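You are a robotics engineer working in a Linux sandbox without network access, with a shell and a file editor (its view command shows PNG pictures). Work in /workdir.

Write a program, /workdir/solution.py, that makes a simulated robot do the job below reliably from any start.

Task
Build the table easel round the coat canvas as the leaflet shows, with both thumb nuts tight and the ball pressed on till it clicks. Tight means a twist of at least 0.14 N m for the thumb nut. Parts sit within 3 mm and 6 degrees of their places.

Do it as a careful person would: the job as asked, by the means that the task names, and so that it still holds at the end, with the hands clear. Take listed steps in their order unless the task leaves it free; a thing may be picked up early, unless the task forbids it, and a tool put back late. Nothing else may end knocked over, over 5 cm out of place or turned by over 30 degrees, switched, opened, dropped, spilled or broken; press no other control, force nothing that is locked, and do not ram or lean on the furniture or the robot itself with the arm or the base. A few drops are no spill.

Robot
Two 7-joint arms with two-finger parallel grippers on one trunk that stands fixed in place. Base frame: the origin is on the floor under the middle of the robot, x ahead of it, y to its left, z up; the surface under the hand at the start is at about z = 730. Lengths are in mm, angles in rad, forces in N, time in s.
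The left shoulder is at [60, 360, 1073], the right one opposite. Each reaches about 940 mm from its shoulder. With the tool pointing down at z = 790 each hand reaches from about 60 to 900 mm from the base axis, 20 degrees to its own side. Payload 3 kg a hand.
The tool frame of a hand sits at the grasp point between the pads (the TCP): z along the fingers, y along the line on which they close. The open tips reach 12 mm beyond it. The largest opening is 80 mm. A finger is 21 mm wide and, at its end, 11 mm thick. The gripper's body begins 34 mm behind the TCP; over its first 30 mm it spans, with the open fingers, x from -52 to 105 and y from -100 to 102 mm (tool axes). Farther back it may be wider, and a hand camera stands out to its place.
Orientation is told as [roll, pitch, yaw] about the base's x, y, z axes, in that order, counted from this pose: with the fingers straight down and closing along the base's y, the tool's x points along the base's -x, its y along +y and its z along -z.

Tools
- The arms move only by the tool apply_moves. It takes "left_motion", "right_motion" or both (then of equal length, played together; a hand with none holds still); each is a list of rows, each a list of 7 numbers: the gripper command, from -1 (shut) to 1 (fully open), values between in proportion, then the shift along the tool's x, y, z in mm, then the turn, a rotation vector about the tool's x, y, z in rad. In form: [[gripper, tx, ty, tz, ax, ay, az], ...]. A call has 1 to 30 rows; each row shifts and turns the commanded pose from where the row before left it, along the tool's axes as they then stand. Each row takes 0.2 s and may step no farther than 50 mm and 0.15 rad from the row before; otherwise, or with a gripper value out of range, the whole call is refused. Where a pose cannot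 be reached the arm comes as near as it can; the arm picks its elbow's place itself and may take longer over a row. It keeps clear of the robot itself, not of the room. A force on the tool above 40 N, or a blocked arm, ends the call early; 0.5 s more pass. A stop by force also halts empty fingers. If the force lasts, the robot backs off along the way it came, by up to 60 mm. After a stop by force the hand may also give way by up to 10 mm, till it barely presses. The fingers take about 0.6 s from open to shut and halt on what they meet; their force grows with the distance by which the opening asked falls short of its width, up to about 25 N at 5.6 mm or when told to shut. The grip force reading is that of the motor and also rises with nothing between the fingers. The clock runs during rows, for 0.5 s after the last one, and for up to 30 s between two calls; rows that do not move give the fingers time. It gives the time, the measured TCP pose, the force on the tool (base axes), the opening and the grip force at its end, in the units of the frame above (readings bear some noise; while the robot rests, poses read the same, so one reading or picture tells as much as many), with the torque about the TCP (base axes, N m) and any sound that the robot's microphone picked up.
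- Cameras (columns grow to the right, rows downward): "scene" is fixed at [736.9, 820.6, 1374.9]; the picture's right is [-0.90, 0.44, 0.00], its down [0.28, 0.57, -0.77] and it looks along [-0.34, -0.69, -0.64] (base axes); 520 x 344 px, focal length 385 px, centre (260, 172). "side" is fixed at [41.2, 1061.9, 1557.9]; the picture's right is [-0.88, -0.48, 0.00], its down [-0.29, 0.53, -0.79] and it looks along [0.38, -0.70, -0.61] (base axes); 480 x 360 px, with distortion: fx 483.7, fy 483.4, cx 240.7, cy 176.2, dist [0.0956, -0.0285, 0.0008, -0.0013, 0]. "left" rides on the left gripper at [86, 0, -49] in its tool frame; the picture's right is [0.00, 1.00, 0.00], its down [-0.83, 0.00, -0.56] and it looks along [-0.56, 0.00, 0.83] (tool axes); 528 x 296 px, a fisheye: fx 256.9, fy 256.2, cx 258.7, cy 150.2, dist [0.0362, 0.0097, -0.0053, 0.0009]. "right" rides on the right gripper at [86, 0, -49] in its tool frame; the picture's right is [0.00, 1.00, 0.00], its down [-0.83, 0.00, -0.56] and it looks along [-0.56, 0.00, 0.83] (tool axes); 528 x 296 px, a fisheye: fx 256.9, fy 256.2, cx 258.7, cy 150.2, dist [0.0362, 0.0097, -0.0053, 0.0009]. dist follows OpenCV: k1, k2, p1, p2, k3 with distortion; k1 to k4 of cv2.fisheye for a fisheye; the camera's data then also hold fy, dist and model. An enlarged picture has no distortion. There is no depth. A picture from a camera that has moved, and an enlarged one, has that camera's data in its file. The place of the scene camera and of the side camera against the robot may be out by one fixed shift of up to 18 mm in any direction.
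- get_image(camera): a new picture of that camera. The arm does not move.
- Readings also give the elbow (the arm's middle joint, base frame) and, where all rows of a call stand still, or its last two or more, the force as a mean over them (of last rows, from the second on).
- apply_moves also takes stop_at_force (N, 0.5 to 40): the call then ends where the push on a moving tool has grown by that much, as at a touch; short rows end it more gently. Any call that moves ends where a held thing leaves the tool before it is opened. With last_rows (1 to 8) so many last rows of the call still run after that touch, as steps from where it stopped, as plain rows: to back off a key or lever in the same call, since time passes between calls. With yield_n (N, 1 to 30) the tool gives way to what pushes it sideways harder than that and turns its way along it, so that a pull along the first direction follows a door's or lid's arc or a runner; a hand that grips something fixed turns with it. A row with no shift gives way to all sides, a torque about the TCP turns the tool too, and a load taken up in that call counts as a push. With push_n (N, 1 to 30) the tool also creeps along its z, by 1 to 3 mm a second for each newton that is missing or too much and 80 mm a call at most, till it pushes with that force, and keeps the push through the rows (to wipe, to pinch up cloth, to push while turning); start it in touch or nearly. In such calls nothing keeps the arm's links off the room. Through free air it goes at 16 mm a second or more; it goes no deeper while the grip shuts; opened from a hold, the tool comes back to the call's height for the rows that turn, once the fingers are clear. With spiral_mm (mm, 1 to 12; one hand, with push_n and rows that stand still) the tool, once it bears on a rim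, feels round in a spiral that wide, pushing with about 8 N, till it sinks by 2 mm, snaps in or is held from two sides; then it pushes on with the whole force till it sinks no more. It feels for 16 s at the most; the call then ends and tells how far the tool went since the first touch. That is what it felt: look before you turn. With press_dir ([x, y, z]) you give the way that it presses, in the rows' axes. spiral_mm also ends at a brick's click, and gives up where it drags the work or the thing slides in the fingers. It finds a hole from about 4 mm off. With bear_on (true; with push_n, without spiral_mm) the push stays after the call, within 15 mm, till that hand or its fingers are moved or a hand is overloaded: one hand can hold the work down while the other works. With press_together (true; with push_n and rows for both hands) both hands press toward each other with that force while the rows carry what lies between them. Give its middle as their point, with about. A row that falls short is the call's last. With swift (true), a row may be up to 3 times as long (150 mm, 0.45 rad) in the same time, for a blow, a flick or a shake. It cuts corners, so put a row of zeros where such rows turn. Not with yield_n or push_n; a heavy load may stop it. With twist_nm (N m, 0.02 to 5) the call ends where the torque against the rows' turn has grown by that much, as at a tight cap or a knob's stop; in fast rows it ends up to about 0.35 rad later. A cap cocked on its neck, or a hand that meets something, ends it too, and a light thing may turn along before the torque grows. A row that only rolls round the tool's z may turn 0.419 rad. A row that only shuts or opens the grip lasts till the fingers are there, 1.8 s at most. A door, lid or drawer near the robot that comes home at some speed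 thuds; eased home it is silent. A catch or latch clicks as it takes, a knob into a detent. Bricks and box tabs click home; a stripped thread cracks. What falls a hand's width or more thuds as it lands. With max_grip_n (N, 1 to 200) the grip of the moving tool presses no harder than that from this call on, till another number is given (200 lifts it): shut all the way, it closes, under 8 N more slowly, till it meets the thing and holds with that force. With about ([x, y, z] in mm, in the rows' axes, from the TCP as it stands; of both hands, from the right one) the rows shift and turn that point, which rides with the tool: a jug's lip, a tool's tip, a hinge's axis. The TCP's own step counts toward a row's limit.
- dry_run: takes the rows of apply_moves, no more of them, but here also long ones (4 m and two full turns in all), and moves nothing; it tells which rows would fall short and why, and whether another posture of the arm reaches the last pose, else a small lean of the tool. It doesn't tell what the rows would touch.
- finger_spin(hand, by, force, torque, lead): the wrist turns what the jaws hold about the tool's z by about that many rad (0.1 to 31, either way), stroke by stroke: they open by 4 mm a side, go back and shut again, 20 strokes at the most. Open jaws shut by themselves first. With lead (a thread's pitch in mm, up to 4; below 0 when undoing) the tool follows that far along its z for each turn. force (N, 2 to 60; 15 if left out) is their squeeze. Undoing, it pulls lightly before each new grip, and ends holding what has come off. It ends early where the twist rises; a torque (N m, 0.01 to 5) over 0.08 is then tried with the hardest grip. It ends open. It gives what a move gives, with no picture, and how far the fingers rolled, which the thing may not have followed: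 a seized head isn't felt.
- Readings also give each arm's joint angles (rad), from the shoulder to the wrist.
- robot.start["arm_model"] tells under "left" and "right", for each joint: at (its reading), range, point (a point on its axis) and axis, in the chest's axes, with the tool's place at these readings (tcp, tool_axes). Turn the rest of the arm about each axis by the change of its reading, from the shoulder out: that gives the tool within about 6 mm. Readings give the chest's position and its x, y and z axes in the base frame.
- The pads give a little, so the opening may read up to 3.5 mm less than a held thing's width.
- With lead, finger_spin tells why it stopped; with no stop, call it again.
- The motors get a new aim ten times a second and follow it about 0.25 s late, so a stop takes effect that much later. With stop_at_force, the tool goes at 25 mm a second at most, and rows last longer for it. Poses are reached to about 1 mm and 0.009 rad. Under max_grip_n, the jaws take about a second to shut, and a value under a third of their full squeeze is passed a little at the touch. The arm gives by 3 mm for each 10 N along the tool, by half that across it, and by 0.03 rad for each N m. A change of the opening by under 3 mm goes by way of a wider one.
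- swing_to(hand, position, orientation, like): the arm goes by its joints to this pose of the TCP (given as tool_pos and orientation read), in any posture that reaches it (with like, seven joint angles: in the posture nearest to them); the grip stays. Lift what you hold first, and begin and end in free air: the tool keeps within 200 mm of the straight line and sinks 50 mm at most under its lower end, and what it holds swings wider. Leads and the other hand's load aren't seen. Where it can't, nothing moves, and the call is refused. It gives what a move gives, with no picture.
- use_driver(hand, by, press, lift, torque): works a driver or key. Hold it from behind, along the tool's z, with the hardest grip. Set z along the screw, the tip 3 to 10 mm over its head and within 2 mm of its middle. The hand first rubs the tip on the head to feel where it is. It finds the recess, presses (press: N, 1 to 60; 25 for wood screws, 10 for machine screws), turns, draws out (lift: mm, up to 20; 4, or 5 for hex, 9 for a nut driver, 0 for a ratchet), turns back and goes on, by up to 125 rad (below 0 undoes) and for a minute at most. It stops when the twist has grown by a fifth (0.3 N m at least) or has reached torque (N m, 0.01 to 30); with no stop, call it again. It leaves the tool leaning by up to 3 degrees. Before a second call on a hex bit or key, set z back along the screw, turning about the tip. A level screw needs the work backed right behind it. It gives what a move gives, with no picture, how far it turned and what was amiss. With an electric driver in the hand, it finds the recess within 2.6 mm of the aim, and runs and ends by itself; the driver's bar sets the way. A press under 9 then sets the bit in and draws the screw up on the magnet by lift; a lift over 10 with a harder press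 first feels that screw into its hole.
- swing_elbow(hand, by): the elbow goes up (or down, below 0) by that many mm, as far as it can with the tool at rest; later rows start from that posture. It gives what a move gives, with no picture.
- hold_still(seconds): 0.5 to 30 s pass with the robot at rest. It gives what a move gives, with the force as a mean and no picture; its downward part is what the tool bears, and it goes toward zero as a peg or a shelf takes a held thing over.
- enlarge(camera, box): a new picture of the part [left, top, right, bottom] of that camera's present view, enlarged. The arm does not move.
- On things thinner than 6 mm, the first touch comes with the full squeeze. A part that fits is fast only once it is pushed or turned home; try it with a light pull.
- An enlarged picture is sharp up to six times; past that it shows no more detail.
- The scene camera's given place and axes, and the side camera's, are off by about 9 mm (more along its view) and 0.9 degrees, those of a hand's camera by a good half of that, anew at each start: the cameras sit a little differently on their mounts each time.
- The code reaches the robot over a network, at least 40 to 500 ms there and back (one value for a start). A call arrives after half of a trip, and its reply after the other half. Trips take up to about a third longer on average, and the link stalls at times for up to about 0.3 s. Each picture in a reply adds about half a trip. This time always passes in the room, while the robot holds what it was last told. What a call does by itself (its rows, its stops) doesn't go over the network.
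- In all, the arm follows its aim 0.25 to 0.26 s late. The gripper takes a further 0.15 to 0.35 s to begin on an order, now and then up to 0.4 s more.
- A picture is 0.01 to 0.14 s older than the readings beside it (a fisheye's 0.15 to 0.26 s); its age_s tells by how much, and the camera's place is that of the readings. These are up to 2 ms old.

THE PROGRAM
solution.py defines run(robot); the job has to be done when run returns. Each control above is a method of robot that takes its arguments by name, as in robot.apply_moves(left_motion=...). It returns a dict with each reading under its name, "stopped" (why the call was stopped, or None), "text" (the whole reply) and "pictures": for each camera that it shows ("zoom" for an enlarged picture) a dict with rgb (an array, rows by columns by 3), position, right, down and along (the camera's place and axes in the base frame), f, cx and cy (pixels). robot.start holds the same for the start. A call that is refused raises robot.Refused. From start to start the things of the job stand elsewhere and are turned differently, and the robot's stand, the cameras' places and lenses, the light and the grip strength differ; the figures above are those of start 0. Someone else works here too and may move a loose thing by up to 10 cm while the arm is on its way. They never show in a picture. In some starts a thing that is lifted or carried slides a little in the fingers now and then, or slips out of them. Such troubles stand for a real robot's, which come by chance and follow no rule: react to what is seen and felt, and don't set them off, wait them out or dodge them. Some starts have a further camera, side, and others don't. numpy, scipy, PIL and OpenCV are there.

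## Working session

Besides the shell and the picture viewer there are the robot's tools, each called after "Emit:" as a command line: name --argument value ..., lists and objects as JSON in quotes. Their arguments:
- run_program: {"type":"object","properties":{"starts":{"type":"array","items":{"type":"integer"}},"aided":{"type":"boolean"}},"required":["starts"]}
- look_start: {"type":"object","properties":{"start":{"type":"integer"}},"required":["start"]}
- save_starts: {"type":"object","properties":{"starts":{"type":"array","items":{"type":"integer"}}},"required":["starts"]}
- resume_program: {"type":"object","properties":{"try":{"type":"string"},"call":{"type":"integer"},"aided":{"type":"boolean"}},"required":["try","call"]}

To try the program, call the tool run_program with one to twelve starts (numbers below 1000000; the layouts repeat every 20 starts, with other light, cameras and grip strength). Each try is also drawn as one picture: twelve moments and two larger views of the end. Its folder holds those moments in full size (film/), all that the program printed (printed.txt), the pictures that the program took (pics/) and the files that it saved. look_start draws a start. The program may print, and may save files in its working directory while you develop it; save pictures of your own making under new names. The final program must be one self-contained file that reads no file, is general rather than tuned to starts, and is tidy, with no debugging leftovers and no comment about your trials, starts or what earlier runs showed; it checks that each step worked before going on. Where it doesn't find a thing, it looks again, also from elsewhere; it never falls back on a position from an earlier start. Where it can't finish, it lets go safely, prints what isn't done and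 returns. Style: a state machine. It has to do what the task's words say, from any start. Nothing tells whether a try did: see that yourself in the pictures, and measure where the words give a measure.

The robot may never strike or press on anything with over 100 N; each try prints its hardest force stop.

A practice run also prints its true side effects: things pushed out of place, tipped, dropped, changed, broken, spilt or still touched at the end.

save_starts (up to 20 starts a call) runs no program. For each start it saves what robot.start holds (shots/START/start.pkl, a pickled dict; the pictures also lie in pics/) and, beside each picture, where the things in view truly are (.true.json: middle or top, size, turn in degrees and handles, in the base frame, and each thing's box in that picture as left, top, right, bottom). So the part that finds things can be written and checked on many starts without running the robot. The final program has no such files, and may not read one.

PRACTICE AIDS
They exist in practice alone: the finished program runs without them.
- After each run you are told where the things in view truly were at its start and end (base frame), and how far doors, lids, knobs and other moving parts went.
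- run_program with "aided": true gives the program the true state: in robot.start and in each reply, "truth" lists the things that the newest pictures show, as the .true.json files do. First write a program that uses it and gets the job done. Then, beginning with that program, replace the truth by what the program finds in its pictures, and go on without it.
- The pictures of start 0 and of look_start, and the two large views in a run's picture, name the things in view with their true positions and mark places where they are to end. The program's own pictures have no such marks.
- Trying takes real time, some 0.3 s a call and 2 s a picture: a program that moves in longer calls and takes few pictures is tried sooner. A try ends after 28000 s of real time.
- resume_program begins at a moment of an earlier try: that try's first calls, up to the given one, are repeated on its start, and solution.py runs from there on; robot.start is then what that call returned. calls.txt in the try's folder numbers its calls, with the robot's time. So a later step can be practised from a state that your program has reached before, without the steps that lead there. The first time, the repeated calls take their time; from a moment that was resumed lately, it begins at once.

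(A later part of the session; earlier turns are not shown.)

```bash
cd /workdir; cat src/h_grips.py
```

```text
# ---------------------------------------------------------------------------
# Choosing how to hold a part
# ---------------------------------------------------------------------------

# pose: the tool's, in the part's axes; slack: by how much the width may shrink as the part turns between the pads;
# margin: the least room that the hand is to have, which may be less once the grip has been taken.
Grip = namedtuple('Grip', 'pose width cost slack margin', defaults=[0, 1.2])

# The line on which the fingers may close, the part's width there, and points between the pads.
GRIP_SITES = {
    'upright': [(axis, 14, [(0, 0, z) for z in (85, 110, 50)]) for axis in (X, Y)],
    'mast': [(axis, width, [(0, 0, z) for z in (52, 72, 25)]) for axis, width in ((X, 10), (Y, 18))],
    'ledge': [(X, 51, [(-12.5, y, 9) for y in (12.5, -12.5, 45, -45)]),
              (Z, 16.7, [(-22, y, 8.3) for y in (25, -25)]), (Z, 12, [(2, y, 6) for y in (25, -25)])],
    'rail': [(X, 26, [(0, y, 9) for y in (0, 35, -35)]), (Z, 18, [(0, y, 9) for y in (25, -25)])],
    'clamp': [(Y, 44, [(-13, 0, 8)]), (X, 48, [(-13, 0, 8)]), (Z, 16, [(-19, y, 8) for y in (10, -10)])],
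    'canvas': [(X, 16, [(0, y, 138) for y in (25, -25, 34, -34)])],
    'drawer': [(Y, 56, [(x, 0, 12) for x in (40, 60, 95)]), (Z, 22, [(40, y, 11) for y in (26, -26)])],
    'peg': [(Y, 12.7, [(0, 0, z) for z in (31, 25, 39)]), (Y, 5.2, [(0, 0, 5)]), (Z, 39, [(0, 0, 19.5)])],
    'nut': [(Y, 23.4, [(0, 0, 9)]), (Z, 14, [(0, 0, 7)])],
    'ball': [(Y, 23.8, [(0, 0, BALL_MIDDLE)])],
    'pot': [(Y, 34.4, [(0, 0, 20)])],
    'brush': [(X, 10, [(0, -7, 0)])]}
# How far askew (degrees) the fingers may close on a lying part, its width that way, and the middle along it.
PINCH_SITES = {'peg': [(25, 20.6, 28.3), (45, 26, 27), (68, 39, 19.5)]}
# Where the fingertips may push a part home.
PUSH_SITES = {'upright': [(0, 0, 166)], 'peg': [(0, 0, 39)], 'ledge': [(2, 0, 12)], 'mast': [(0, 0, 98)],
              'rail': [(0, y, 18) for y in (20, -20)], 'clamp': [(-8, y, 16) for y in (20, -20)],
              'ball': [(0, 0, 23.7)], 'drawer': [(-14, 0, 11)], 'pot': [(0, y, 30) for y in (16, -16)],
              'canvas': [(-8, y, 60) for y in (20, -20)]}
HOPELESS = 30.0            # the cost of what cannot be done
SHOVE_GAP = 6.0            # how far behind a thing the fingers come down to push it along
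STROKE = 60.0              # how far the open hand comes straight up to a part


def symmetries(kind):
    """The turns that leave a part looking and fitting the same."""
    count = 36 if kind == 'brush' else 24 if kind in ROUND else 2 if kind in ('upright', 'mast', 'rail') else 1
    return np.array([turn(2 * np.pi * i / count * ROUND.get(kind, Z)) for i in range(count)])


def stands_clear(kind, pose, opening, outs):
    """Whether the hand at a pose misses a part that is shifted by each of outs, in tool axes."""
    cloud = SHAPES[kind].cloud
    cloud = apply(inv(pose), cloud[::1 + len(cloud) // 1200])
    return all(box_distance(cloud + out, *hand_boxes(round(opening))).min() > 1.5 for out in outs)


@functools.lru_cache(maxsize=None)
def grips(kind):
    """All ways to hold a part in which the hand touches it with the pads alone."""
    found = []
    for closing, width, points in GRIP_SITES[kind]:
        straight = X if closing is Z else -Z
        flips = (1,) if len(symmetries(kind)) > 1 and closing is not Z else (1, -1)
        tilts = range(-30, 31, 10) if kind in ROUND and closing is Z else range(-180, 180, 10)
        for point, depth, tilt, flip in itertools.product(points, (11, 7.5, 4.7, 3), tilts, flips):
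            approach = rot(tilt * DEG * closing) @ straight
            square = approach if kind == 'ball' else rot(round(tilt / 90) * np.pi / 2 * closing) @ straight
            slant = np.linalg.norm(np.cross(approach, square))
            corner = FINGER_TIP * (approach @ square) + FINGER_HALF * slant
            pose = tool_frame(point + (depth - corner) * square, approach, flip * closing)
            if stands_clear(kind, pose, width + 6, (0 * Z, 20 * Z)):
                lever = np.linalg.norm(point - SHAPES[kind].centre) * (3 if kind == 'ledge' else 1)
                found.append(Grip(pose, width, 0.012 * lever + 0.003 * (11 - depth) ** 3 + 0.3 * slant))
    return found


@functools.lru_cache(maxsize=None)
def pinches(kind):
    """Rough grips, good enough to take a part out of a tight corner and set it aside."""
    found = []
    for (skew, width, middle), side, tilt, depth, flip in itertools.product(
            PINCH_SITES.get(kind, ()), (1, -1), np.arange(-50, 51, 10) * DEG, (4.7, 3), (1, -1)):
        closing = rot(side * skew * DEG * X) @ Y
        corner = FINGER_TIP * np.cos(tilt) + FINGER_HALF * abs(np.sin(tilt))
        pose = tool_frame((depth - corner, 0, middle), rot(tilt * closing) @ X, flip * closing)
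        if stands_clear(kind, pose, width + 6, (0 * Z, 20 * Z)):
            found.append(Grip(pose, width, 3 + skew / 40 + 0.003 * (11 - depth) ** 3, width - GRIP_SITES[kind][0][1]))
    return found


def push_direction(kind):
    return X if kind in ('drawer', 'canvas') else -Z


@functools.lru_cache(maxsize=None)
def pokes(kind):
    """Poses in which the shut fingers' tips, or an edge of them, bear on a part to push it home."""
    found, inward = [], push_direction(kind)
    spins = (0,) if kind in ROUND else range(0, 360, 30)
    for point, spin, tilt in itertools.product(PUSH_SITES.get(kind, ()), spins, range(-70, 71, 10)):
        closing = rot(spin * DEG * inward) @ Y
        pose = tool_frame(point, rot(tilt * DEG * closing) @ inward, closing)
        local = inward @ pose[:3, :3]
        pose = pose @ frame((-FINGER_HALF * np.sign(local[0].round(3)), 0, -FINGER_TIP))
        if stands_clear(kind, pose, 0, (2.5 * local, 12 * local)):
            found.append(Grip(pose, 0.0, 0.5 * abs(local[0])))
    return found


# One arm's use of a grip at a place: the cost so far, the tool's pose there, how wide the fingers
# open, at which pose of the way they let go, the use that this one follows, and the arm's posture.
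Option = namedtuple('Option', 'cost arm grip tool opening stop before posture', defaults=[None] * 5)


def fresh_options(arms, choices):
    return [Option(grip.cost, arm, grip) for arm in arms for grip in choices]


def cheapest_first(options):
    return sorted(options, key=lambda option: option.cost)


class Berth:
    """A place where a part is taken or left.

    way lists the part's poses from that place outward, and it may be let go at any of the first
    `stops` of them. spares are the gaps that the open fingers may leave round it, the widest first.
    Where the other hand is to watch, a hand had better come from its own side.
    """

    def __init__(self, world, rig, part, way, spares, stops=1, watched=False, turning=True):
        self.space = Space(world, rig.arms[0], but=[part], alone=True, around=(way[0][:3, 3], 330 + part.shape.radius))
        self.way, self.spares, self.stops, self.watched = np.array(way), spares, stops, watched
        self.turns = symmetries(part.kind)[:None if turning else 1]
        self.rated = {}

    def room(self, poses, opening):
        """The least clearance of the hand along some poses, told up to 8 mm."""
        free = min(8, self.space.height(poses[0], opening) + 3)
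        for pose in poses:
            if free > 0:
                free = min(free, self.space.hand(pose, opening, 8))
        return free

    def rate(self, hold, width, margin=1.2):
        """The cost of cramped room for a hold, how wide to open the fingers, and where."""
        key = hold.tobytes(), width, margin
        if key not in self.rated:
            best, carried, closed = (np.inf, None, None), self.way @ hold, 8
            for stop in reversed(range(self.stops)):
                closed = min(closed, self.room(carried[stop:None if stop == self.stops - 1 else stop + 1], width))
                stroke = [carried[stop] @ frame(-out * Z) for out in (0, 14, 34, STROKE)]
                for spare in self.spares if closed > margin else ():
                    free = min(closed, self.room(stroke, width + spare))
                    cost = ((8 - free) / 5) ** 2 + 0.05 * (self.spares[0] - spare) + 0.3 * stop
                    if free > margin and cost < best[0]:
                        best = cost, min(width + spare, 80), stop
                    if free == closed:
                        break
            self.rated[key] = best
        return self.rated[key]

    def usable(self, grip):
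        """The grip under those turns of the part that keep the hand above the table."""
        holds = self.turns @ grip.pose
        tools = self.way[self.stops - 1] @ holds
        return holds[(tools[:, 2, 2] < 0.3) & (self.space.height(tools, grip.width + self.spares[-1]) > grip.margin)]

    def strains(self, arm, holds):
        """How hard each of some holds is on an arm, and its postures at both ends of the way."""
        tools = self.way[0] @ holds
        near, strains = arm.chain.solve(tools)
        far, able = near.copy(), np.isfinite(strains)
        if able.any():
            far[able], more = arm.chain.solve(self.way[-1] @ holds[able], near[able])
            back = arm.chain.solve(tools[able] @ frame(-STROKE * Z), near[able])[1]
            strains[able] = np.max([strains[able], more, back], 0)
        strains += 2.5 * self.watched * np.maximum(tools[:, :3, 2] @ arm.outward, 0) ** 2
        strains += 0.004 * np.maximum(-tools[:, :3, 3] @ arm.outward - 80, 0)
        for snag in arm.snags:
            strains += 1.2 * (np.linalg.norm((tools - snag)[:, :3] * (1, 1, 1, 0.01), axis=(1, 2)) < 0.5)
        return strains, near, far

    def extend(self, options, most=None):
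        """The options, or the cheapest of them, carried on to this place as far as they can be."""
        usable = ((option, self.usable(option.grip)) for option in cheapest_first(options))
        usable = list(itertools.islice(((option, holds) for option, holds in usable if len(holds)), most))
        found = []
        for arm in dict.fromkeys(option.arm for option, _ in usable):
            own = [(option, holds) for option, holds in usable if option.arm is arm]
            stack, end = np.concatenate([holds for _, holds in own]), 0
            strains, near, far = self.strains(arm, stack)
            for option, holds in own:
                best, limit, end = None, option.cost + 7, end + len(holds)
                for i in end - len(holds) + np.argsort(strains[end - len(holds):end]):
                    if option.cost + strains[i] > limit - 0.1:
                        break
                    cost, opening, stop = self.rate(stack[i], option.grip.width, option.grip.margin)
                    cost += option.cost + strains[i]
                    if cost < limit:
                        free = min(30, *(self.space.links(q, arm) for q in (near[i], far[i])))
                        cost += ((30 - free) / 13) ** 2 if free > 6 else np.inf
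                    if cost < limit:
                        limit = cost
                        best = Option(cost, arm, option.grip, self.way[0] @ stack[i], opening, stop, option, near[i])
                found += [best] if best else []
        return cheapest_first(found)


def table_berth(world, rig, part, pose):
    """The berth of a part that lies about. A round one is turned till the fingers can close on it level."""
    if part.kind in ROUND:
        axis, closing, up = ROUND[part.kind], GRIP_SITES[part.kind][0][0], pose[2, :3]
        pose = pose @ turn(np.arctan2(-up @ closing, up @ np.cross(axis, closing)) * axis)
    return Berth(world, rig, part, [shifted(pose, lift * Z) for lift in (0, 15, 35, 60)], (16, 11, 7))


def plan_takes(world, rig, part, rough=False):
    """The ways to pick a part up, the cheapest first. A thin bar may be taken askew: it rolls as the fingers shut."""
    options, found = fresh_options(rig.arms, grips(part.kind) + rough * pinches(part.kind)), []
    for skew in (0, 11, 22) if part.kind in ('mast', 'upright') else (0,):
        for sign in {np.sign(skew), -np.sign(skew)} if not found or found[0].cost > 2 else ():
            berth = table_berth(world, rig, part, part.pose @ turn(sign * skew * DEG * Z))
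            found = cheapest_first(found + [take._replace(cost=take.cost + 0.1 * skew) for take in berth.extend(options)])
    return found


def awkwardness(world, rig, part, rough=False):
    return min([take.cost for take in plan_takes(world, rig, part, rough)] + [HOPELESS])


def shoves(points):
    """Poses of the shut fingers just behind some points, to push them along x over a table at z = 0."""
    found, fingers = [], box_corners(*hand_boxes(0))[:8].reshape(-1, 3)
    rear = points[points[:, 0] < points[:, 0].min() + 10]
    top = rear[:, 2].max()
    for yaw, tilt in itertools.product(np.arange(12) * np.pi / 6, np.arange(-36, 37, 6) * DEG):
        pose = frame(R=rot(yaw * Z) @ rot(tilt * Y) @ TOOL_DOWN)
        x, y, z = apply(pose, fingers).T
        front, lift = x[z < z.min() + top].max(), np.clip(top - 14, 5.5, 20)
        pose = shifted(pose, (rear[:, 0].min() - SHOVE_GAP - front, -y[z < z.min() + 1].mean(), lift - z.min()))
        if box_distance(apply(inv(pose), points[::1 + len(points) // 2000]), *hand_boxes(0)).min() > 3:
            found.append(Grip(pose, 0.0, abs(np.sin(2 * yaw)) + abs(tilt)))
    return found


def plan_shoves(world, rig, part, movers):
    """Ways to push the part, or the box with all that is on it, till the part can be gripped; the cheapest first.

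    Each option is the end of a push, and follows its start.
    """
    thing, space, found = movers[0], Space(world, rig.arms[0], but=movers, alone=True), []
    foot = np.r_[thing.centre[:2], world.floor(thing.centre)]
    least = min(space.load(thing.shape, thing.pose)[0] - 1.2, 3)
    facing, count, lengths = (np.eye(3), 12, (35, 65)) if thing is part else (thing.pose[:3, :3], 4, (32, 46))
    for heading, length in itertools.product(np.arange(count) * 2 * np.pi / count, lengths):
        start = frame(foot, facing @ rot(heading * Z))
        shifts = np.linspace(0, length, 6)[:, None] * start[:3, 0]
        gone = shifts * (1 - SHOVE_GAP / length)
        if world.on_table(foot + 2 * shifts[-1]) and all(
                space.load(thing.shape, shifted(thing.pose, shift))[0] > least for shift in gone):
            berth = Berth(world, rig, thing, [shifted(start, shift) for shift in shifts], (0,), turning=False)
            options = fresh_options(rig.arms, shoves(apply(inv(start) @ thing.pose, thing.shape.cloud)))
            for first in berth.extend(options)[:1]:
                moved = {each: Thing(each.kind, shifted(each.pose, gone[-1])) for each in movers}
                then = World([moved.get(each, each) for each in world.things if each.built_in], world.mat)
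                cost = first.cost + awkwardness(then, rig, moved.get(part, part), rough=True)
                found.append(first._replace(cost=cost, tool=shifted(first.tool, shifts[-1]), before=first))
    return cheapest_first(found)


# ---------------------------------------------------------------------------
# Changing the grip: from hand to hand, or by way of the table
# ---------------------------------------------------------------------------

PASSING_SPARE = 12.0
# The directions that may point up when a part is put down, each with a cost.
STEADY_RESTS = {**{kind: [(ups[0], 0)] for kind, ups in RESTS.items()}, 'canvas': [(Z, 0)],
                'upright': [(Y, 0), (X, 0)], 'mast': [(X, 0), (Y, 0.2)], 'rail': [(Z, 0), (X, 0.5)],
                'peg': [(X, 0), (Z, 5)], 'nut': [(Z, 0), (-Z, 0.5)]}
SETTLING = ('nut', 'rail', 'peg')                      # these settle if they are let go at a slant


def hands_apart(poses, opening, other_opening):
    """The gap between a hand and another at each of some poses in its axes."""
    (middles, halves), (others, other_halves) = hand_boxes(round(opening)), hand_boxes(round(other_opening))
    theirs = poses[:, :3, :3].transpose(0, 2, 1)
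    crossed = unit(np.cross(np.eye(3)[:, None], theirs[:, None]).reshape(-1, 9, 3))
    axes = np.concatenate([np.broadcast_to(np.eye(3), theirs.shape), theirs, crossed], 1).transpose(0, 2, 1)
    centres = (others @ theirs + poses[:, None, :3, 3]) @ axes
    extents = (halves @ np.abs(axes))[:, :, None] + (other_halves @ np.abs(theirs @ axes))[:, None]
    return (np.abs((middles @ axes)[:, :, None] - centres[:, None]) - extents).max(3).min((1, 2))


def plan_hand_over(kind, holds, leaves):
    """Ways for the other hand to take over a held part, the cheapest first; tool is its pose in the giver's axes."""
    pairs = [(hold, leave) for hold in holds[:60] for leave in [x for x in leaves if x.arm is not hold.arm][:80]]
    if not pairs:
        return []
    turns = symmetries(kind)
    poses = np.concatenate([inv(hold.grip.pose) @ turns @ leave.grip.pose for hold, leave in pairs])
    costs = np.repeat([hold.cost + leave.cost for hold, leave in pairs], len(turns)) + 0.6 * (1 + poses[:, 2, 2])
    widths = np.repeat([(hold.grip.width, leave.grip.width) for hold, leave in pairs], len(turns), 0)
    order, found = np.array([i for i in np.argsort(costs) if poses[i, 2, 2] < 0.2][:20000]), []
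    for chunk in np.split(order, range(400, len(order), 400)):
        if not len(chunk) or (len(found) > 8 and costs[chunk[0]] > cheapest_first(found)[0].cost):
            break
        for giving, taking in np.unique(widths[chunk], axis=0):
            these = chunk[(widths[chunk] == (giving, taking)).all(1)]
            free = np.minimum(hands_apart(poses[these], giving, taking) + 1.5, 8)
            these, free = these[free > 2.7], free[free > 2.7]
            for back in (frame(-out * Z) for out in (0, 15, 40) if len(these)):
                free = np.minimum(free, hands_apart(poses[these] @ back, giving, taking + PASSING_SPARE))
                free = np.minimum(free, hands_apart(inv(back) @ poses[these], giving + PASSING_SPARE, taking))
            for i, room in zip(these[free > 2.5], free[free > 2.5]):
                hold, leave = pairs[i // len(turns)]
                found.append(Option(costs[i] + ((8 - room) / 5) ** 2, leave.arm, leave.grip, poses[i],
                                    leave.grip.width + PASSING_SPARE, 0, hold))
    return cheapest_first(found)


def meetings(world, giver, passing):
    """Poses for the giving hand, low over the table, that leave both arms at ease; the best first."""
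    taker, wrists = giver.rig.other(giver), unit(Z - passing.tool[:3, 2])
    spots = np.array(list(itertools.product((400, 470, 540, 610), range(-240, 241, 120), (930, 1020, 1130))), float)
    spots = spots[world.on_table(spots - 30 * X)]
    space = Space(world, giver, alone=True)
    room = space.tree.query(spots, distance_upper_bound=170)[0]
    spots = spots[np.argsort(np.abs(spots - (470, 0, 930)) @ (1, 0.6, 1) + 8 * (170 - np.minimum(room, 170)))[:8]]
    turns = [rot(yaw * Z) @ rot(roll * DEG * Y) @ swing(wrists, -giver.outward)
             for yaw in (0, -0.5, 0.5) for roll in range(0, 360, 15)]
    poses = np.array([frame(spot, R) for spot in spots for R in turns])
    (mine, strains), (theirs, more) = giver.chain.solve(poses), taker.chain.solve(poses @ passing.tool)
    costs = strains + more + 0.003 * (poses[:, 2, 3] - 930)
    for i in np.argsort(costs)[:60]:
        hands = [(poses[i], giver, mine[i]), (poses[i] @ passing.tool, taker, theirs[i])]
        if costs[i] < 6 and all(min(space.links(q, arm), space.height(pose, 80), space.hand(pose, 80),
                                    space.hand(pose @ frame(-STROKE * Z), 80)) > 25 for pose, arm, q in hands):
            yield poses[i]


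def free_spots(world, arms, part):
    """Up to three places on the table with room round them, well within some arms' reach and not before the box."""
    radius, box = part.shape.radius, next(thing for thing in world.things if thing.kind == 'box')
    xs, ys = (np.arange(low + 70 + radius, high - 70 - radius, 20) for low, high in TABLE.T)
    spots = apply(world.mat.pose, list(itertools.product(xs, ys, [0])))
    spots[:, 2] = world.floor(spots)
    cloud = Space(world, arms[0], but=[part], alone=True).cloud
    low, tall = (cKDTree(points[:, :2]).query(spots[:, :2])[0]
                 for points in (cloud, cloud[cloud[:, 2] > world.mat.pose[2, 3] + 30]))
    reach = np.max([np.linalg.norm((spots - arm.chain.points[1])[:, :2], axis=1) for arm in arms], 0)
    merit = (np.minimum(low - radius, 120 if part.kind == 'canvas' else 45) + 0.35 * np.minimum(tall, 190)
             + (spots[:, 2] - TABLE_HEIGHT) - 0.25 * np.maximum(np.abs(reach - 520) - 70, 0)
             - 0.04 * np.abs(spots[:, 1]) - 30 * (np.abs(spots[:, 1] - box.centre[1]) < 100 + radius))
    merit[low < radius + 4] = -np.inf
    for _ in range(3):
        if np.isfinite(merit.max()):
            yield spots[merit.argmax()]
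            merit[np.linalg.norm(spots - spots[merit.argmax()], axis=1) < 130] = -np.inf


def resting(kind, up, yaw, spot, slant=0.0):
    """The pose of a part that lies on a spot with one of its directions up, or is held just over it at a slant."""
    shape = SHAPES[kind]
    pose = frame(R=rot(yaw * Z) @ swing(up, Z) @ rot(slant * Y)) @ frame(-shape.centre)
    return shifted(pose, spot + (3 * bool(slant) - apply(pose, shape.vertices)[:, 2].min()) * Z)


def plan_stopover(world, rig, part, holds, leaves):
    """Ways to put a held part down where it can be taken anew, the cheapest first."""
    found, kind = [], part.kind
    spots = list(free_spots(world, [holds[0].arm, (leaves[0] if leaves[0].tool is not None else holds[0]).arm], part))

    @functools.lru_cache(maxsize=None)
    def onward(spot, up, yaw):
        berth = table_berth(world, rig, part, resting(kind, up, yaw, spot))
        return min([option.cost for option in berth.extend(leaves, 10)], default=7)

    for slant in (0, 0.42, -0.42) if kind in SETTLING else (0,):
        for spot, (up, cost) in itertools.product(spots, STEADY_RESTS[kind]):
            alike = kind in ROUND and abs(up @ ROUND[kind]) > 0.99
            yaws = (0, -0.5, 0.5) if kind == 'canvas' else (0,) if alike and not slant else np.arange(8) * np.pi / 4
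            cost += 1.5 * bool(slant)
            for yaw in yaws if not found or holds[0].cost + cost + leaves[0].cost < found[0].cost - 0.3 else ():
                for put in table_berth(world, rig, part, resting(kind, up, yaw, spot, slant)).extend(holds, 8)[:1]:
                    if not found or put.cost + cost + leaves[0].cost < found[0].cost:
                        total = put.cost + cost + onward(tuple(spot), tuple(up), yaw * (not alike))
                        found = cheapest_first([*found, put._replace(cost=total)])
    return found


def plan_drop(world, rig, part, hold):
    """A way to lay a held part down however it then comes to lie, for want of a better one."""
    spots = list(free_spots(world, [hold.arm], part))
    for lift in (0, 5, 10, 15):
        found = []
        for spot, lean, yaw in itertools.product(spots, (0, 0.6, -0.6), np.arange(6) * np.pi / 3):
            pose = resting(part.kind, hold.grip.pose[:3, :3] @ rot(lean * Y) @ -Z, yaw, spot + lift * Z)
            found += [put._replace(cost=put.cost + 0.1 * apply(pose, part.shape.centre)[2])
                      for put in table_berth(world, rig, part, pose).extend([hold])]
        if found:
            return cheapest_first(found)[0]
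    raise Trouble(f'there is nowhere to put the {part.kind} down')


Route = namedtuple('Route', 'cost by option')          # by: the means, or None if there is no way


def plan_route(world, rig, part, holds, berth):
    """The best way to go on toward a berth from any of some holds on a part; with no berth, to set it aside."""
    direct = berth.extend(holds) if berth else []
    routes = [Route(HOPELESS, None, None), *[Route(option.cost, 'direct', option) for option in direct[:1]]]
    if holds and (not direct or direct[0].cost > holds[0].cost + 4.5):
        leaves = fresh_options(rig.arms, grips(part.kind))
        leaves = berth.extend(leaves) if berth else cheapest_first(leaves)
        if leaves:
            routes += [Route(option.cost + 2.5, 'stopover', option)
                       for option in plan_stopover(world, rig, part, holds, leaves)[:1]]
        if leaves and berth:
            routes += [Route(option.cost + 3.5, 'hand_over', option)
                       for option in plan_hand_over(part.kind, holds, leaves)[:8]
                       if next(meetings(world, option.before.arm, option), None) is not None][:1]
    return min(routes, key=lambda route: route.cost)


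def hindrance(world, points, movable, cost, plan):
    """The thing near some points whose removal lets plan find a clearly cheaper route, or None."""
    tree = cKDTree(points)
    distances = {thing: tree.query(apply(thing.pose, thing.shape.cloud))[0].min() - thing.centre[2] + points[:, 2].min()
                 for thing in movable}
    near = sorted((thing for thing in movable if distances[thing] < 130), key=distances.get)[:3]
    for gone in [[thing] for thing in near] + [near] * (len(near) > 1):
        if plan(world.without(*gone)).cost < cost - 3.5:
            return gone[0]
    return None
```

```bash
cd /workdir; cat src/b_parts.py src/i_steps.py
```

```text
# ---------------------------------------------------------------------------
# The kit. Each part's axes are those of the built easel: x to its back, z up.
# ---------------------------------------------------------------------------

DECK = 36.0                                            # top of the box over the mat
SOCKETS = frame((29.3, 0, 60.3), rot(8 * DEG * Y))     # between the two mouths; the easel leans back
POST_Y = 50.0
RING = (-49.8, -62.0)
CLIP_X, CLIP_Y = -56.5, (-6.0, 40.0)
SLOT_Z = (8.0, 31.0)
MAT_HALF, MAT_THICKNESS = np.array([170.0, 350.0]), 8.0
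TABLE = np.array([(-210.0, -915.0), (490.0, 435.0)])   # its corners, from the middle of the mat
PAGE = turn(30 * DEG * Y)                              # how the leaflet leans
PEG_HOLE, SHOULDER, STUD_TOP = 35.7, 138.0, 166.0      # over an upright's foot
PEG_PIN = 17.5
BALL_MIDDLE = 11.8
TRAY_MIDDLE, KNOB = (59.25, 0, 11), (-10.2, 0, 11)     # of the drawer


def make_box():
    s = Shape(4.0).block((-77.5, 77.5), (-90, 90), (0, DECK), base=False)
    s.add(Shape(3.0).block((-16, 16), (-75, 75), (-25, 0), base=False), SOCKETS)
    s.step = 2.5
    s.rectangle(-77.5, (-29, 29), SLOT_Z)
    s.lathe([(21.2, DECK), (21.2, DECK + 6.5)], (*RING, 0))
    s.circle((*RING, DECK + 6.5), 17.3).circle((*RING, DECK + 6.5), 21.2)
    for y, side in itertools.product(CLIP_Y, (-1, 1)):
        across, (middle, inner, lip, outer) = (y - 4, y + 4), CLIP_X + side * np.array([0, 6, 8.5, 11.8])
        s.block((middle, outer), across, (DECK, DECK + 7), edges='')
        s.block((inner, outer), across, (DECK, DECK + 13), edges='')
        s.block((lip, outer), across, (DECK, DECK + 16), edges='').rectangle((lip, outer), across, DECK + 16)
        for edge in across:
            s.line((outer, edge, DECK), (outer, edge, DECK + 16))
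    return s.done()


def make_upright():
    s = Shape().block((-7, 7), (-7, 7), (1.5, SHOULDER), base=False)
    s.block((-5.5, 5.5), (-5.5, 5.5), (0, 1.5), edges='').rectangle((-5.5, 5.5), (-5.5, 5.5), 0)
    s.step = 1.5
    s.lathe([(2.55, SHOULDER), (2.55, STUD_TOP - 1), (1.6, STUD_TOP)])
    return s.circle((-7, 0, PEG_HOLE), 2.8, X).circle((7, 0, PEG_HOLE), 2.8, X).done()


def make_ledge():
    s = Shape().block((-38, 13), (-72, 72), (0, 12)).block((-38, -32.3), (-72, 72), (12, 16.7), base=False)
    s.block((-12.8, -8.5), (-38, 38), (12, 16.7), base=False)
    for y in (-POST_Y, POST_Y):
        s.rectangle((-7.5, 7.5), (y - 7.5, y + 7.5), 12)
    return s.done()


def make_rail():
    s = Shape().block((-13, 13), (-65, 65), (0, 18)).rectangle((-5.5, 5.5), (-9.5, 9.5), 18)
    return s.circle((0, -POST_Y, 18), 3.5).circle((0, POST_Y, 18), 3.5).done()


def make_mast():
    s = Shape().block((-5, 5), (-9, 9), (0, 88), edges='z').lathe([(3.5, 88), (3.5, 96.5), (2.2, 98)])
    return s.rectangle((-3.5, 3.5), (-7.5, 7.5), 0).rectangle((-4, 4), (-8, 8), 88).done()


def make_clamp():
    s = Shape(2.0).block((-37, 11), (-22, 22), (0, 16)).block((-37, -33), (-22, 22), (-6, 0))
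    return s.rectangle((-5.5, 5.5), (-9.5, 9.5), 16).done()


def make_drawer():
    s = Shape().block((0, 118.5), (-28, 28), (0, 3), edges='')
    for x, y in (((0, 6), (-28, 28)), ((113, 118.5), (-28, 28)), ((0, 118.5), (-28, -24)), ((0, 118.5), (24, 28))):
        s.block(x, y, (0, 22), edges='')
    s.rectangle((0, 118.5), (-28, 28), 0).rectangle((0, 118.5), (-28, 28), 22).rectangle((6, 113), (-24, 24), 22)
    for x, y in itertools.product((0, 118.5), (-28, 28)):
        s.line((x, y, 0), (x, y, 22))
    s.step = 1.5
    s.lathe([(3.3, 0), (3.3, 7)], (0, 0, 11), -X)
    return s.lathe([(5, 6.5), (6.1, 7.6), (6.1, 12.8), (4.8, 14)], (0, 0, 11), -X).done()


def make_peg():
    s = Shape(1.5).lathe([(1.5, 0), (2.6, 1.9), (2.6, PEG_PIN)])
    return s.lathe([(6, PEG_PIN), (6.35, PEG_PIN + 0.4), (6.35, 37.2), (4.8, 39)]).done()


def make_nut():
    s = Shape(1.5).lathe([(6.4, 0), (7, 0.6), (7, 3.8)]).lathe([(10.6, 3.8), (11.7, 4.9), (11.7, 12.9), (10.6, 14)])
    return s.circle((0, 0, 14), 3.3).circle((0, 0, 0), 3.3).done()


def make_ball():
    a = np.radians(np.arange(-56, 89, 16))
    s = Shape(1.5).lathe(np.column_stack([11.9 * np.cos(a), BALL_MIDDLE + 11.9 * np.sin(a)]))
    return s.lathe([(7.5, 0), (7.5, 3)]).circle((0, 0, 0), 3.7).done()


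def make_pot():
    s = Shape(2.0).lathe([(16.5, 0), (17.05, 27.8)]).lathe([(17.4, 27.8), (17.4, 30)])
    return s.circle((0, 0, 30), 15.7).circle((0, 0, 30), 17.4).done()


def make_brush():
    s = Shape(2.0).lathe([(2.8, -60), (4.5, -42), (5, -25), (5, 20), (3.8, 40)], axis=Y)
    return s.lathe([(3.8, 40), (3.6, 48), (0.6, 60)], axis=Y).done()


def make_canvas():
    return Shape(5.0).block((-8, 8), (-50, 50), (0, 150)).done()


def make_mat():
    """The work mat with its grey rests; the origin is the middle of its top."""
    (x, y), s = MAT_HALF, Shape(8.0)
    s.rectangle((-x, x), (-y, y), 0)
    for side in (-1, 1):
        s.block((-x, x), (side * y - side, side * y), (-MAT_THICKNESS, 0), edges='')
        s.block((side * x - side, side * x), (-y, y), (-MAT_THICKNESS, 0), edges='')
    s.step = 4.0
    s.block((-16, 6), (-313, -229), (0, 20), base=False)
    for y in (-140, -170):
        s.block((101, 137), (y - 4, y + 4), (0, 7), base=False)
    for x in (117.5, 142.5):
        s.block((x - 4, x + 4), (-310, -240), (0, 16), base=False)
    for x, y in (*itertools.product((-125, -73), (202, 290)), (135, 210), (135, 270), (52, -209.5), (52, -255.5)):
        s.block((x - 12, x + 12), (y - 4, y + 4), (0, 8), edges='')
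    for x, y in itertools.product((43, 61), (-209.5, -255.5)):
        s.block((x - 3.3, x + 3.3), (y - 4, y + 4), (8, 15.5), edges='')
    return s.lathe([(3, 0), (3, 8)], (-74, -299, 0)).done()


def make_leaflet():
    """The leaflet on its stand; the origin is on the table, under the middle of its lower edge."""
    page = Shape(10.0).block((0, 4), (-210, 210), (6, 306), edges='').rectangle(0, (-210, 210), (6, 306))
    for z in (14.5, 102, 189, 276.5):
        page.line((0, -201, z), (0, 201, z))
    for y, z in ((-201.5, 14.5), (-121, 102), (-40.3, 14.5), (40.3, 102), (121, 14.5), (201.5, 14.5)):
        page.line((0, y, z), (0, y, 276.5))
    page.step = 3.0
    page.rectangle(0, (-158, -83), (23, 85))
    return Shape().add(page, PAGE).block((0, 190), (-210, 210), (0, 4), edges='').done(9.0)


def make_room():
    """The walls and the shelf round the table, in the mat's axes."""
    s = Shape().block((TABLE[1][0], TABLE[1][0] + 1), (TABLE[0][1], TABLE[1][1]), (0, 700), edges='')
    s.block((-400, TABLE[1][0]), (TABLE[0][1] - 1, TABLE[0][1]), (0, 700), edges='')
    return s.block((80, TABLE[1][0]), (TABLE[1][1] + 10, TABLE[1][1] + 200), (0, 700), edges='').done(30.0)


SHAPES = {'mat': make_mat(), 'leaflet': make_leaflet(), 'room': make_room(),
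          'box': make_box(), 'upright': make_upright(), 'ledge': make_ledge(), 'rail': make_rail(),
          'mast': make_mast(), 'clamp': make_clamp(), 'drawer': make_drawer(), 'peg': make_peg(),
          'nut': make_nut(), 'ball': make_ball(), 'pot': make_pot(), 'brush': make_brush(),
          'canvas': make_canvas(), 'bump': Shape().block((-9, 9), (-4.5, 4.5), (0, 6)).done()}
# ---------------------------------------------------------------------------
# The leaflet's steps, and the easel as it grows
# ---------------------------------------------------------------------------

SOCKET_DEPTH, MAST_DEPTH = 19.4, 13.0
LEDGE_LEVEL = PEG_HOLE + 6.35
RAIL_TOP = SHOULDER + 18
CANVAS_HEAD = 100 * Z      # where the canvas meets the head rail
HOVER = 16.0               # how far from its hole a part waits while it is lined up


def on_easel(x, y, z, R=None):
    """A pose in the box's axes; x, y and z count along the leaning easel, from between the uprights' feet."""
    return SOCKETS @ frame((x, y, z - SOCKET_DEPTH), R)


# place: the part's pose in the box's axes; on: the earlier steps' parts that it fits to;
# way: its offsets from that place, in its own axes, from where it enters outward.
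Step = namedtuple('Step', 'name kind place on way')
SIDE_Y = {'right': -POST_Y, 'left': POST_Y}
UPRIGHTS = ['right upright', 'left upright']
STEPS = [
    *[Step(f'{side} upright', 'upright', on_easel(0, y, 0), ['box'], [SOCKET_DEPTH * Z])
      for side, y in SIDE_Y.items()],
    *[Step(f'{side} peg', 'peg', on_easel(PEG_PIN - 7, y, PEG_HOLE, swing(Z, -X)), [f'{side} upright'], [PEG_PIN * Z])
      for side, y in SIDE_Y.items()],
    Step('ledge', 'ledge', on_easel(0, 0, LEDGE_LEVEL), UPRIGHTS,
         [(SHOULDER - LEDGE_LEVEL) * Z, (STUD_TOP - LEDGE_LEVEL) * Z]),
    Step('head rail', 'rail', on_easel(0, 0, SHOULDER), UPRIGHTS, [(STUD_TOP - SHOULDER) * Z]),
    *[Step(f'{side} thumb nut', 'nut', on_easel(0, y, RAIL_TOP), [f'{side} upright'], [(STUD_TOP - RAIL_TOP) * Z])
      for side, y in SIDE_Y.items()],
    Step('mast', 'mast', on_easel(0, 0, RAIL_TOP - MAST_DEPTH), ['head rail'], [MAST_DEPTH * Z]),
    Step('canvas', 'canvas', on_easel(-22, 0, LEDGE_LEVEL + 12.6), ['ledge'], [4.5 * Z, 10.5 * Z, 10.5 * Z - 8 * X]),
    Step('clamp', 'clamp', on_easel(0, 0, LEDGE_LEVEL + 162), ['mast'], [27 * Z, 37 * Z]),
    Step('ball', 'ball', on_easel(0, 0, RAIL_TOP - MAST_DEPTH + 88), ['mast'], [10 * Z]),
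    Step('drawer', 'drawer', frame((-77.5, 0, SLOT_Z[0] + 0.5)), ['box'], [-118.5 * X]),
    Step('pot', 'pot', frame((*RING, DECK + 0.8)), ['box'], [5.7 * Z]),
    Step('brush', 'brush', frame((CLIP_X, 24.4, DECK + 13)), ['box'], [8 * Z])]
NAMED = {step.name: step for step in STEPS}
PLACES = {'box': np.eye(4), **{step.name: step.place for step in STEPS}}

# seek: the push (N) that tells of a rim; push: the one that takes the part home (harder level pushes
# would slide the box); let_go: how far short of its place the hand may leave it;
# play: how far it may be off its place once it is in, along and about its axes.
Fit = namedtuple('Fit', 'seek push let_go play')
FITS = {'upright': Fit(6, 8, (0,), (0.4, 0.4, 0.3, 0.015, 0.025, 0.025)),
        'peg': Fit(3, 3.5, (0, 4, 8), (0.4, 0.4, 1.5, 0.04, 0.04, 0.1)),
        'ledge': Fit(2.5, 5, (53, 58, 70), (0.5, 0.5, 0.7, 0.02, 0.05, 0.03)),
        'rail': Fit(3, 5, (0,), (0.7, 0.7, 0.4, 0.02, 0.02, 0.04)),
        'nut': Fit(4, 4, (4.5,), (0.3, 0.3, 0.7, 0.02, 0.02, 0.1)),
        'mast': Fit(5, 7, (0,), (0.5, 0.5, 0.4, 0.04, 0.06, 0.04)),
        'canvas': Fit(3, 4, (0,), (1.5, 2.5, 0.5, 0.01, 0.06, 0.02)),
        'clamp': Fit(4, 4, (0,), (0.5, 0.5, 1.5, 0.04, 0.06, 0.05)),
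        'ball': Fit(5, 30, (0,), (0.3, 0.3, 0.7, 0.03, 0.03, 0.1)),
        'drawer': Fit(2.5, 3.5, (62, 75), (1.0, 0.7, 0.4, 0.01, 0.01, 0.01)),
        'pot': Fit(4, 4, (0,), (0.4, 0.4, 0.3, 0.01, 0.01, 0.1)),
        'brush': Fit(3, 3, (0, 2, 4, 6), (0.7, 2.0, 0.7, 0.01, 0.1, 0.02))}


def offsets_in(step):
    """A part's offsets from its place: where the hand may let it go, and on out to where it waits."""
    offsets = [short * unit(step.way[0]) for short in FITS[step.kind].let_go]
    stops = [offsets[-1], *step.way]
    stops.append(stops[-1] + HOVER * unit(stops[-1] - stops[-2]))
    for a, b in zip(stops, stops[1:]):
        offsets += list(np.linspace(a, b, int(np.linalg.norm(b - a) / 18) + 2)[1:])
    return offsets


class Easel:
    """The box and the parts that are built on it, by the names of their steps."""

    def __init__(self, world, box):
        self.world, self.box, self.parts = world, box, {'box': box}
        self.lost = False

    def place_on(self, name, step):
        return self.parts[name].pose @ inv(PLACES[name]) @ step.place

    def place(self, step, offset=(0, 0, 0)):
        """A part's pose at an offset from its place, going by how the parts that carry it really stand."""
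        if step.kind == 'canvas':                          # it leans toward the head rail, however the ledge droops
            foot, head = self.place_on('ledge', step), apply(self.place_on('head rail', step), CANVAS_HEAD)
            return tool_frame(foot[:3, 3], head - foot[:3, 3], foot[:3, 1]) @ frame(offset)
        poses = [self.place_on(name, step) @ frame(offset) for name in step.on]
        if len(poses) == 1:
            return poses[0]
        right, left = (apply(pose, y * Y) for pose, y in zip(poses, SIDE_Y.values()))
        return tool_frame((right + left) / 2, poses[0][:3, 2] + poses[1][:3, 2], left - right)

    def miss(self, step, part, point=np.zeros(3)):
        """How far a point of a part is short of its place along the way in, and its offset across that way."""
        axis = unit(step.way[0])
        offset = apply(inv(self.place(step)) @ part.pose, point) - point
        return offset @ axis, offset - (offset @ axis) * axis

    def shortfall(self, step, part):
        """How far a part is from being home. The canvas is also short of it while it stands too steep."""
        depth, aside = self.miss(step, part, CANVAS_HEAD * (step.kind == 'canvas'))
        return max(depth, -aside[0]) if step.kind == 'canvas' else depth

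    def berth(self, world, rig, step, part):
        """Where a step's part is built in."""
        return Berth(world, rig, part, [self.place(step, offset) for offset in offsets_in(step)], (10, 6),
                     len(FITS[step.kind].let_go), watched=True)

    def shuts_in(self, rig, part):
        """Whether the box or the easel will be in the way of taking a loose part up, by the time of its turn."""
        turn_of_part = max((i for i, step in enumerate(STEPS) if step.kind == part.kind), default=0)
        now, then = (self.world.without(*self.world.loose()) for _ in range(2))
        then.things += [Thing(step.kind, self.box.pose @ step.place) for step in STEPS[:turn_of_part]]
        later = awkwardness(then, rig, part)
        return later > 3 and later > min(awkwardness(now, rig, part) + 2, HOPELESS - 1)

    def ties(self, step, part, slack=0.0):
        """What binds a part to those that carry it, if it may be short of its place by about slack."""
        play = FITS[step.kind].play + np.r_[slack * np.abs(unit(step.way[0])), 0, 0, 0]
        short = self.miss(step, part)[0] * unit(step.way[0]) * (slack > 0)
        joints = [y * Y for y in SIDE_Y.values()] if len(step.on) > 1 else [0 * Y]
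        return [Tie(part, self.parts[name], inv(PLACES[name]) @ step.place @ frame(short),
                    certainty(play, part, part.pose @ frame(joint))) for name, joint in zip(step.on, joints)]

    def move_to(self, pose):
        self.lost, change = False, pose @ inv(self.box.pose)
        for part in self.parts.values():
            part.pose = change @ part.pose

    def follow_box(self, views):
        """The box can slide: move it, with all that is on it, to where the pictures show it."""
        box, others = self.box, self.world.screens(self.box)
        starts = [shifted(box.pose, offset) for offset in (0 * X, 6 * X, -6 * X, 6 * Y, -6 * Y)]
        pose, share = best_fit(box.shape, starts, views, others, (4, 4, 0.05, 1e-4, 1e-4, 0.03), 0.08)
        count = agreement(box.shape, pose, views, others)[1]
        note('box', p6(inv(box.pose) @ pose), share, count)  # dev
        if count > 80 and share > 0.45 and (np.array(gap(pose, box.pose)) > (2.0, 0.015)).any():
            self.move_to(pose)
        if count > 200 and share < 0.35:
            self.lost = True
            raise Trouble('the box is no longer where it was')

    def measure(self, views, more=()):
        """Renew the poses of all that is built, and of the things in further ties, from the same pictures."""
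        ties = [Tie(self.box, None, self.box.pose, certainty((1, 1, 0.05, 1e-4, 1e-4, 0.008))), *more]
        tied = [None, *(tie.thing for tie in more)]
        ties += [tie for step in STEPS if self.parts.get(step.name) not in tied
                 for tie in self.ties(step, self.parts[step.name])]
        adjust(ties, views, (4, 3, 2, 1.5, 1, 0.7), self.world.standing())
        note('easel', p6(self.box.pose), [p6(inv(v.given @ v.camera.offset) @ v.pose)[:3] for v in views])  # dev

    def doubtful(self, views, least):
        """The names of the built parts of whose edges the views bear out less than that share."""
        seen = {name: agreement(part.shape, part.pose, views, self.world.screens(part), 0.7)
                for name, part in self.parts.items() if part is not self.box}
        note('shares', ' '.join(f'{name[:7]}:{share:.2f}/{count}' for name, (share, count) in seen.items() if count > 20 and share < 0.7))  # dev
        return [name for name, (share, count) in seen.items() if count >= 40 and share < least]

    def carries_others(self, name):
        return any(name in step.on for step in STEPS if step.name in self.parts)
```

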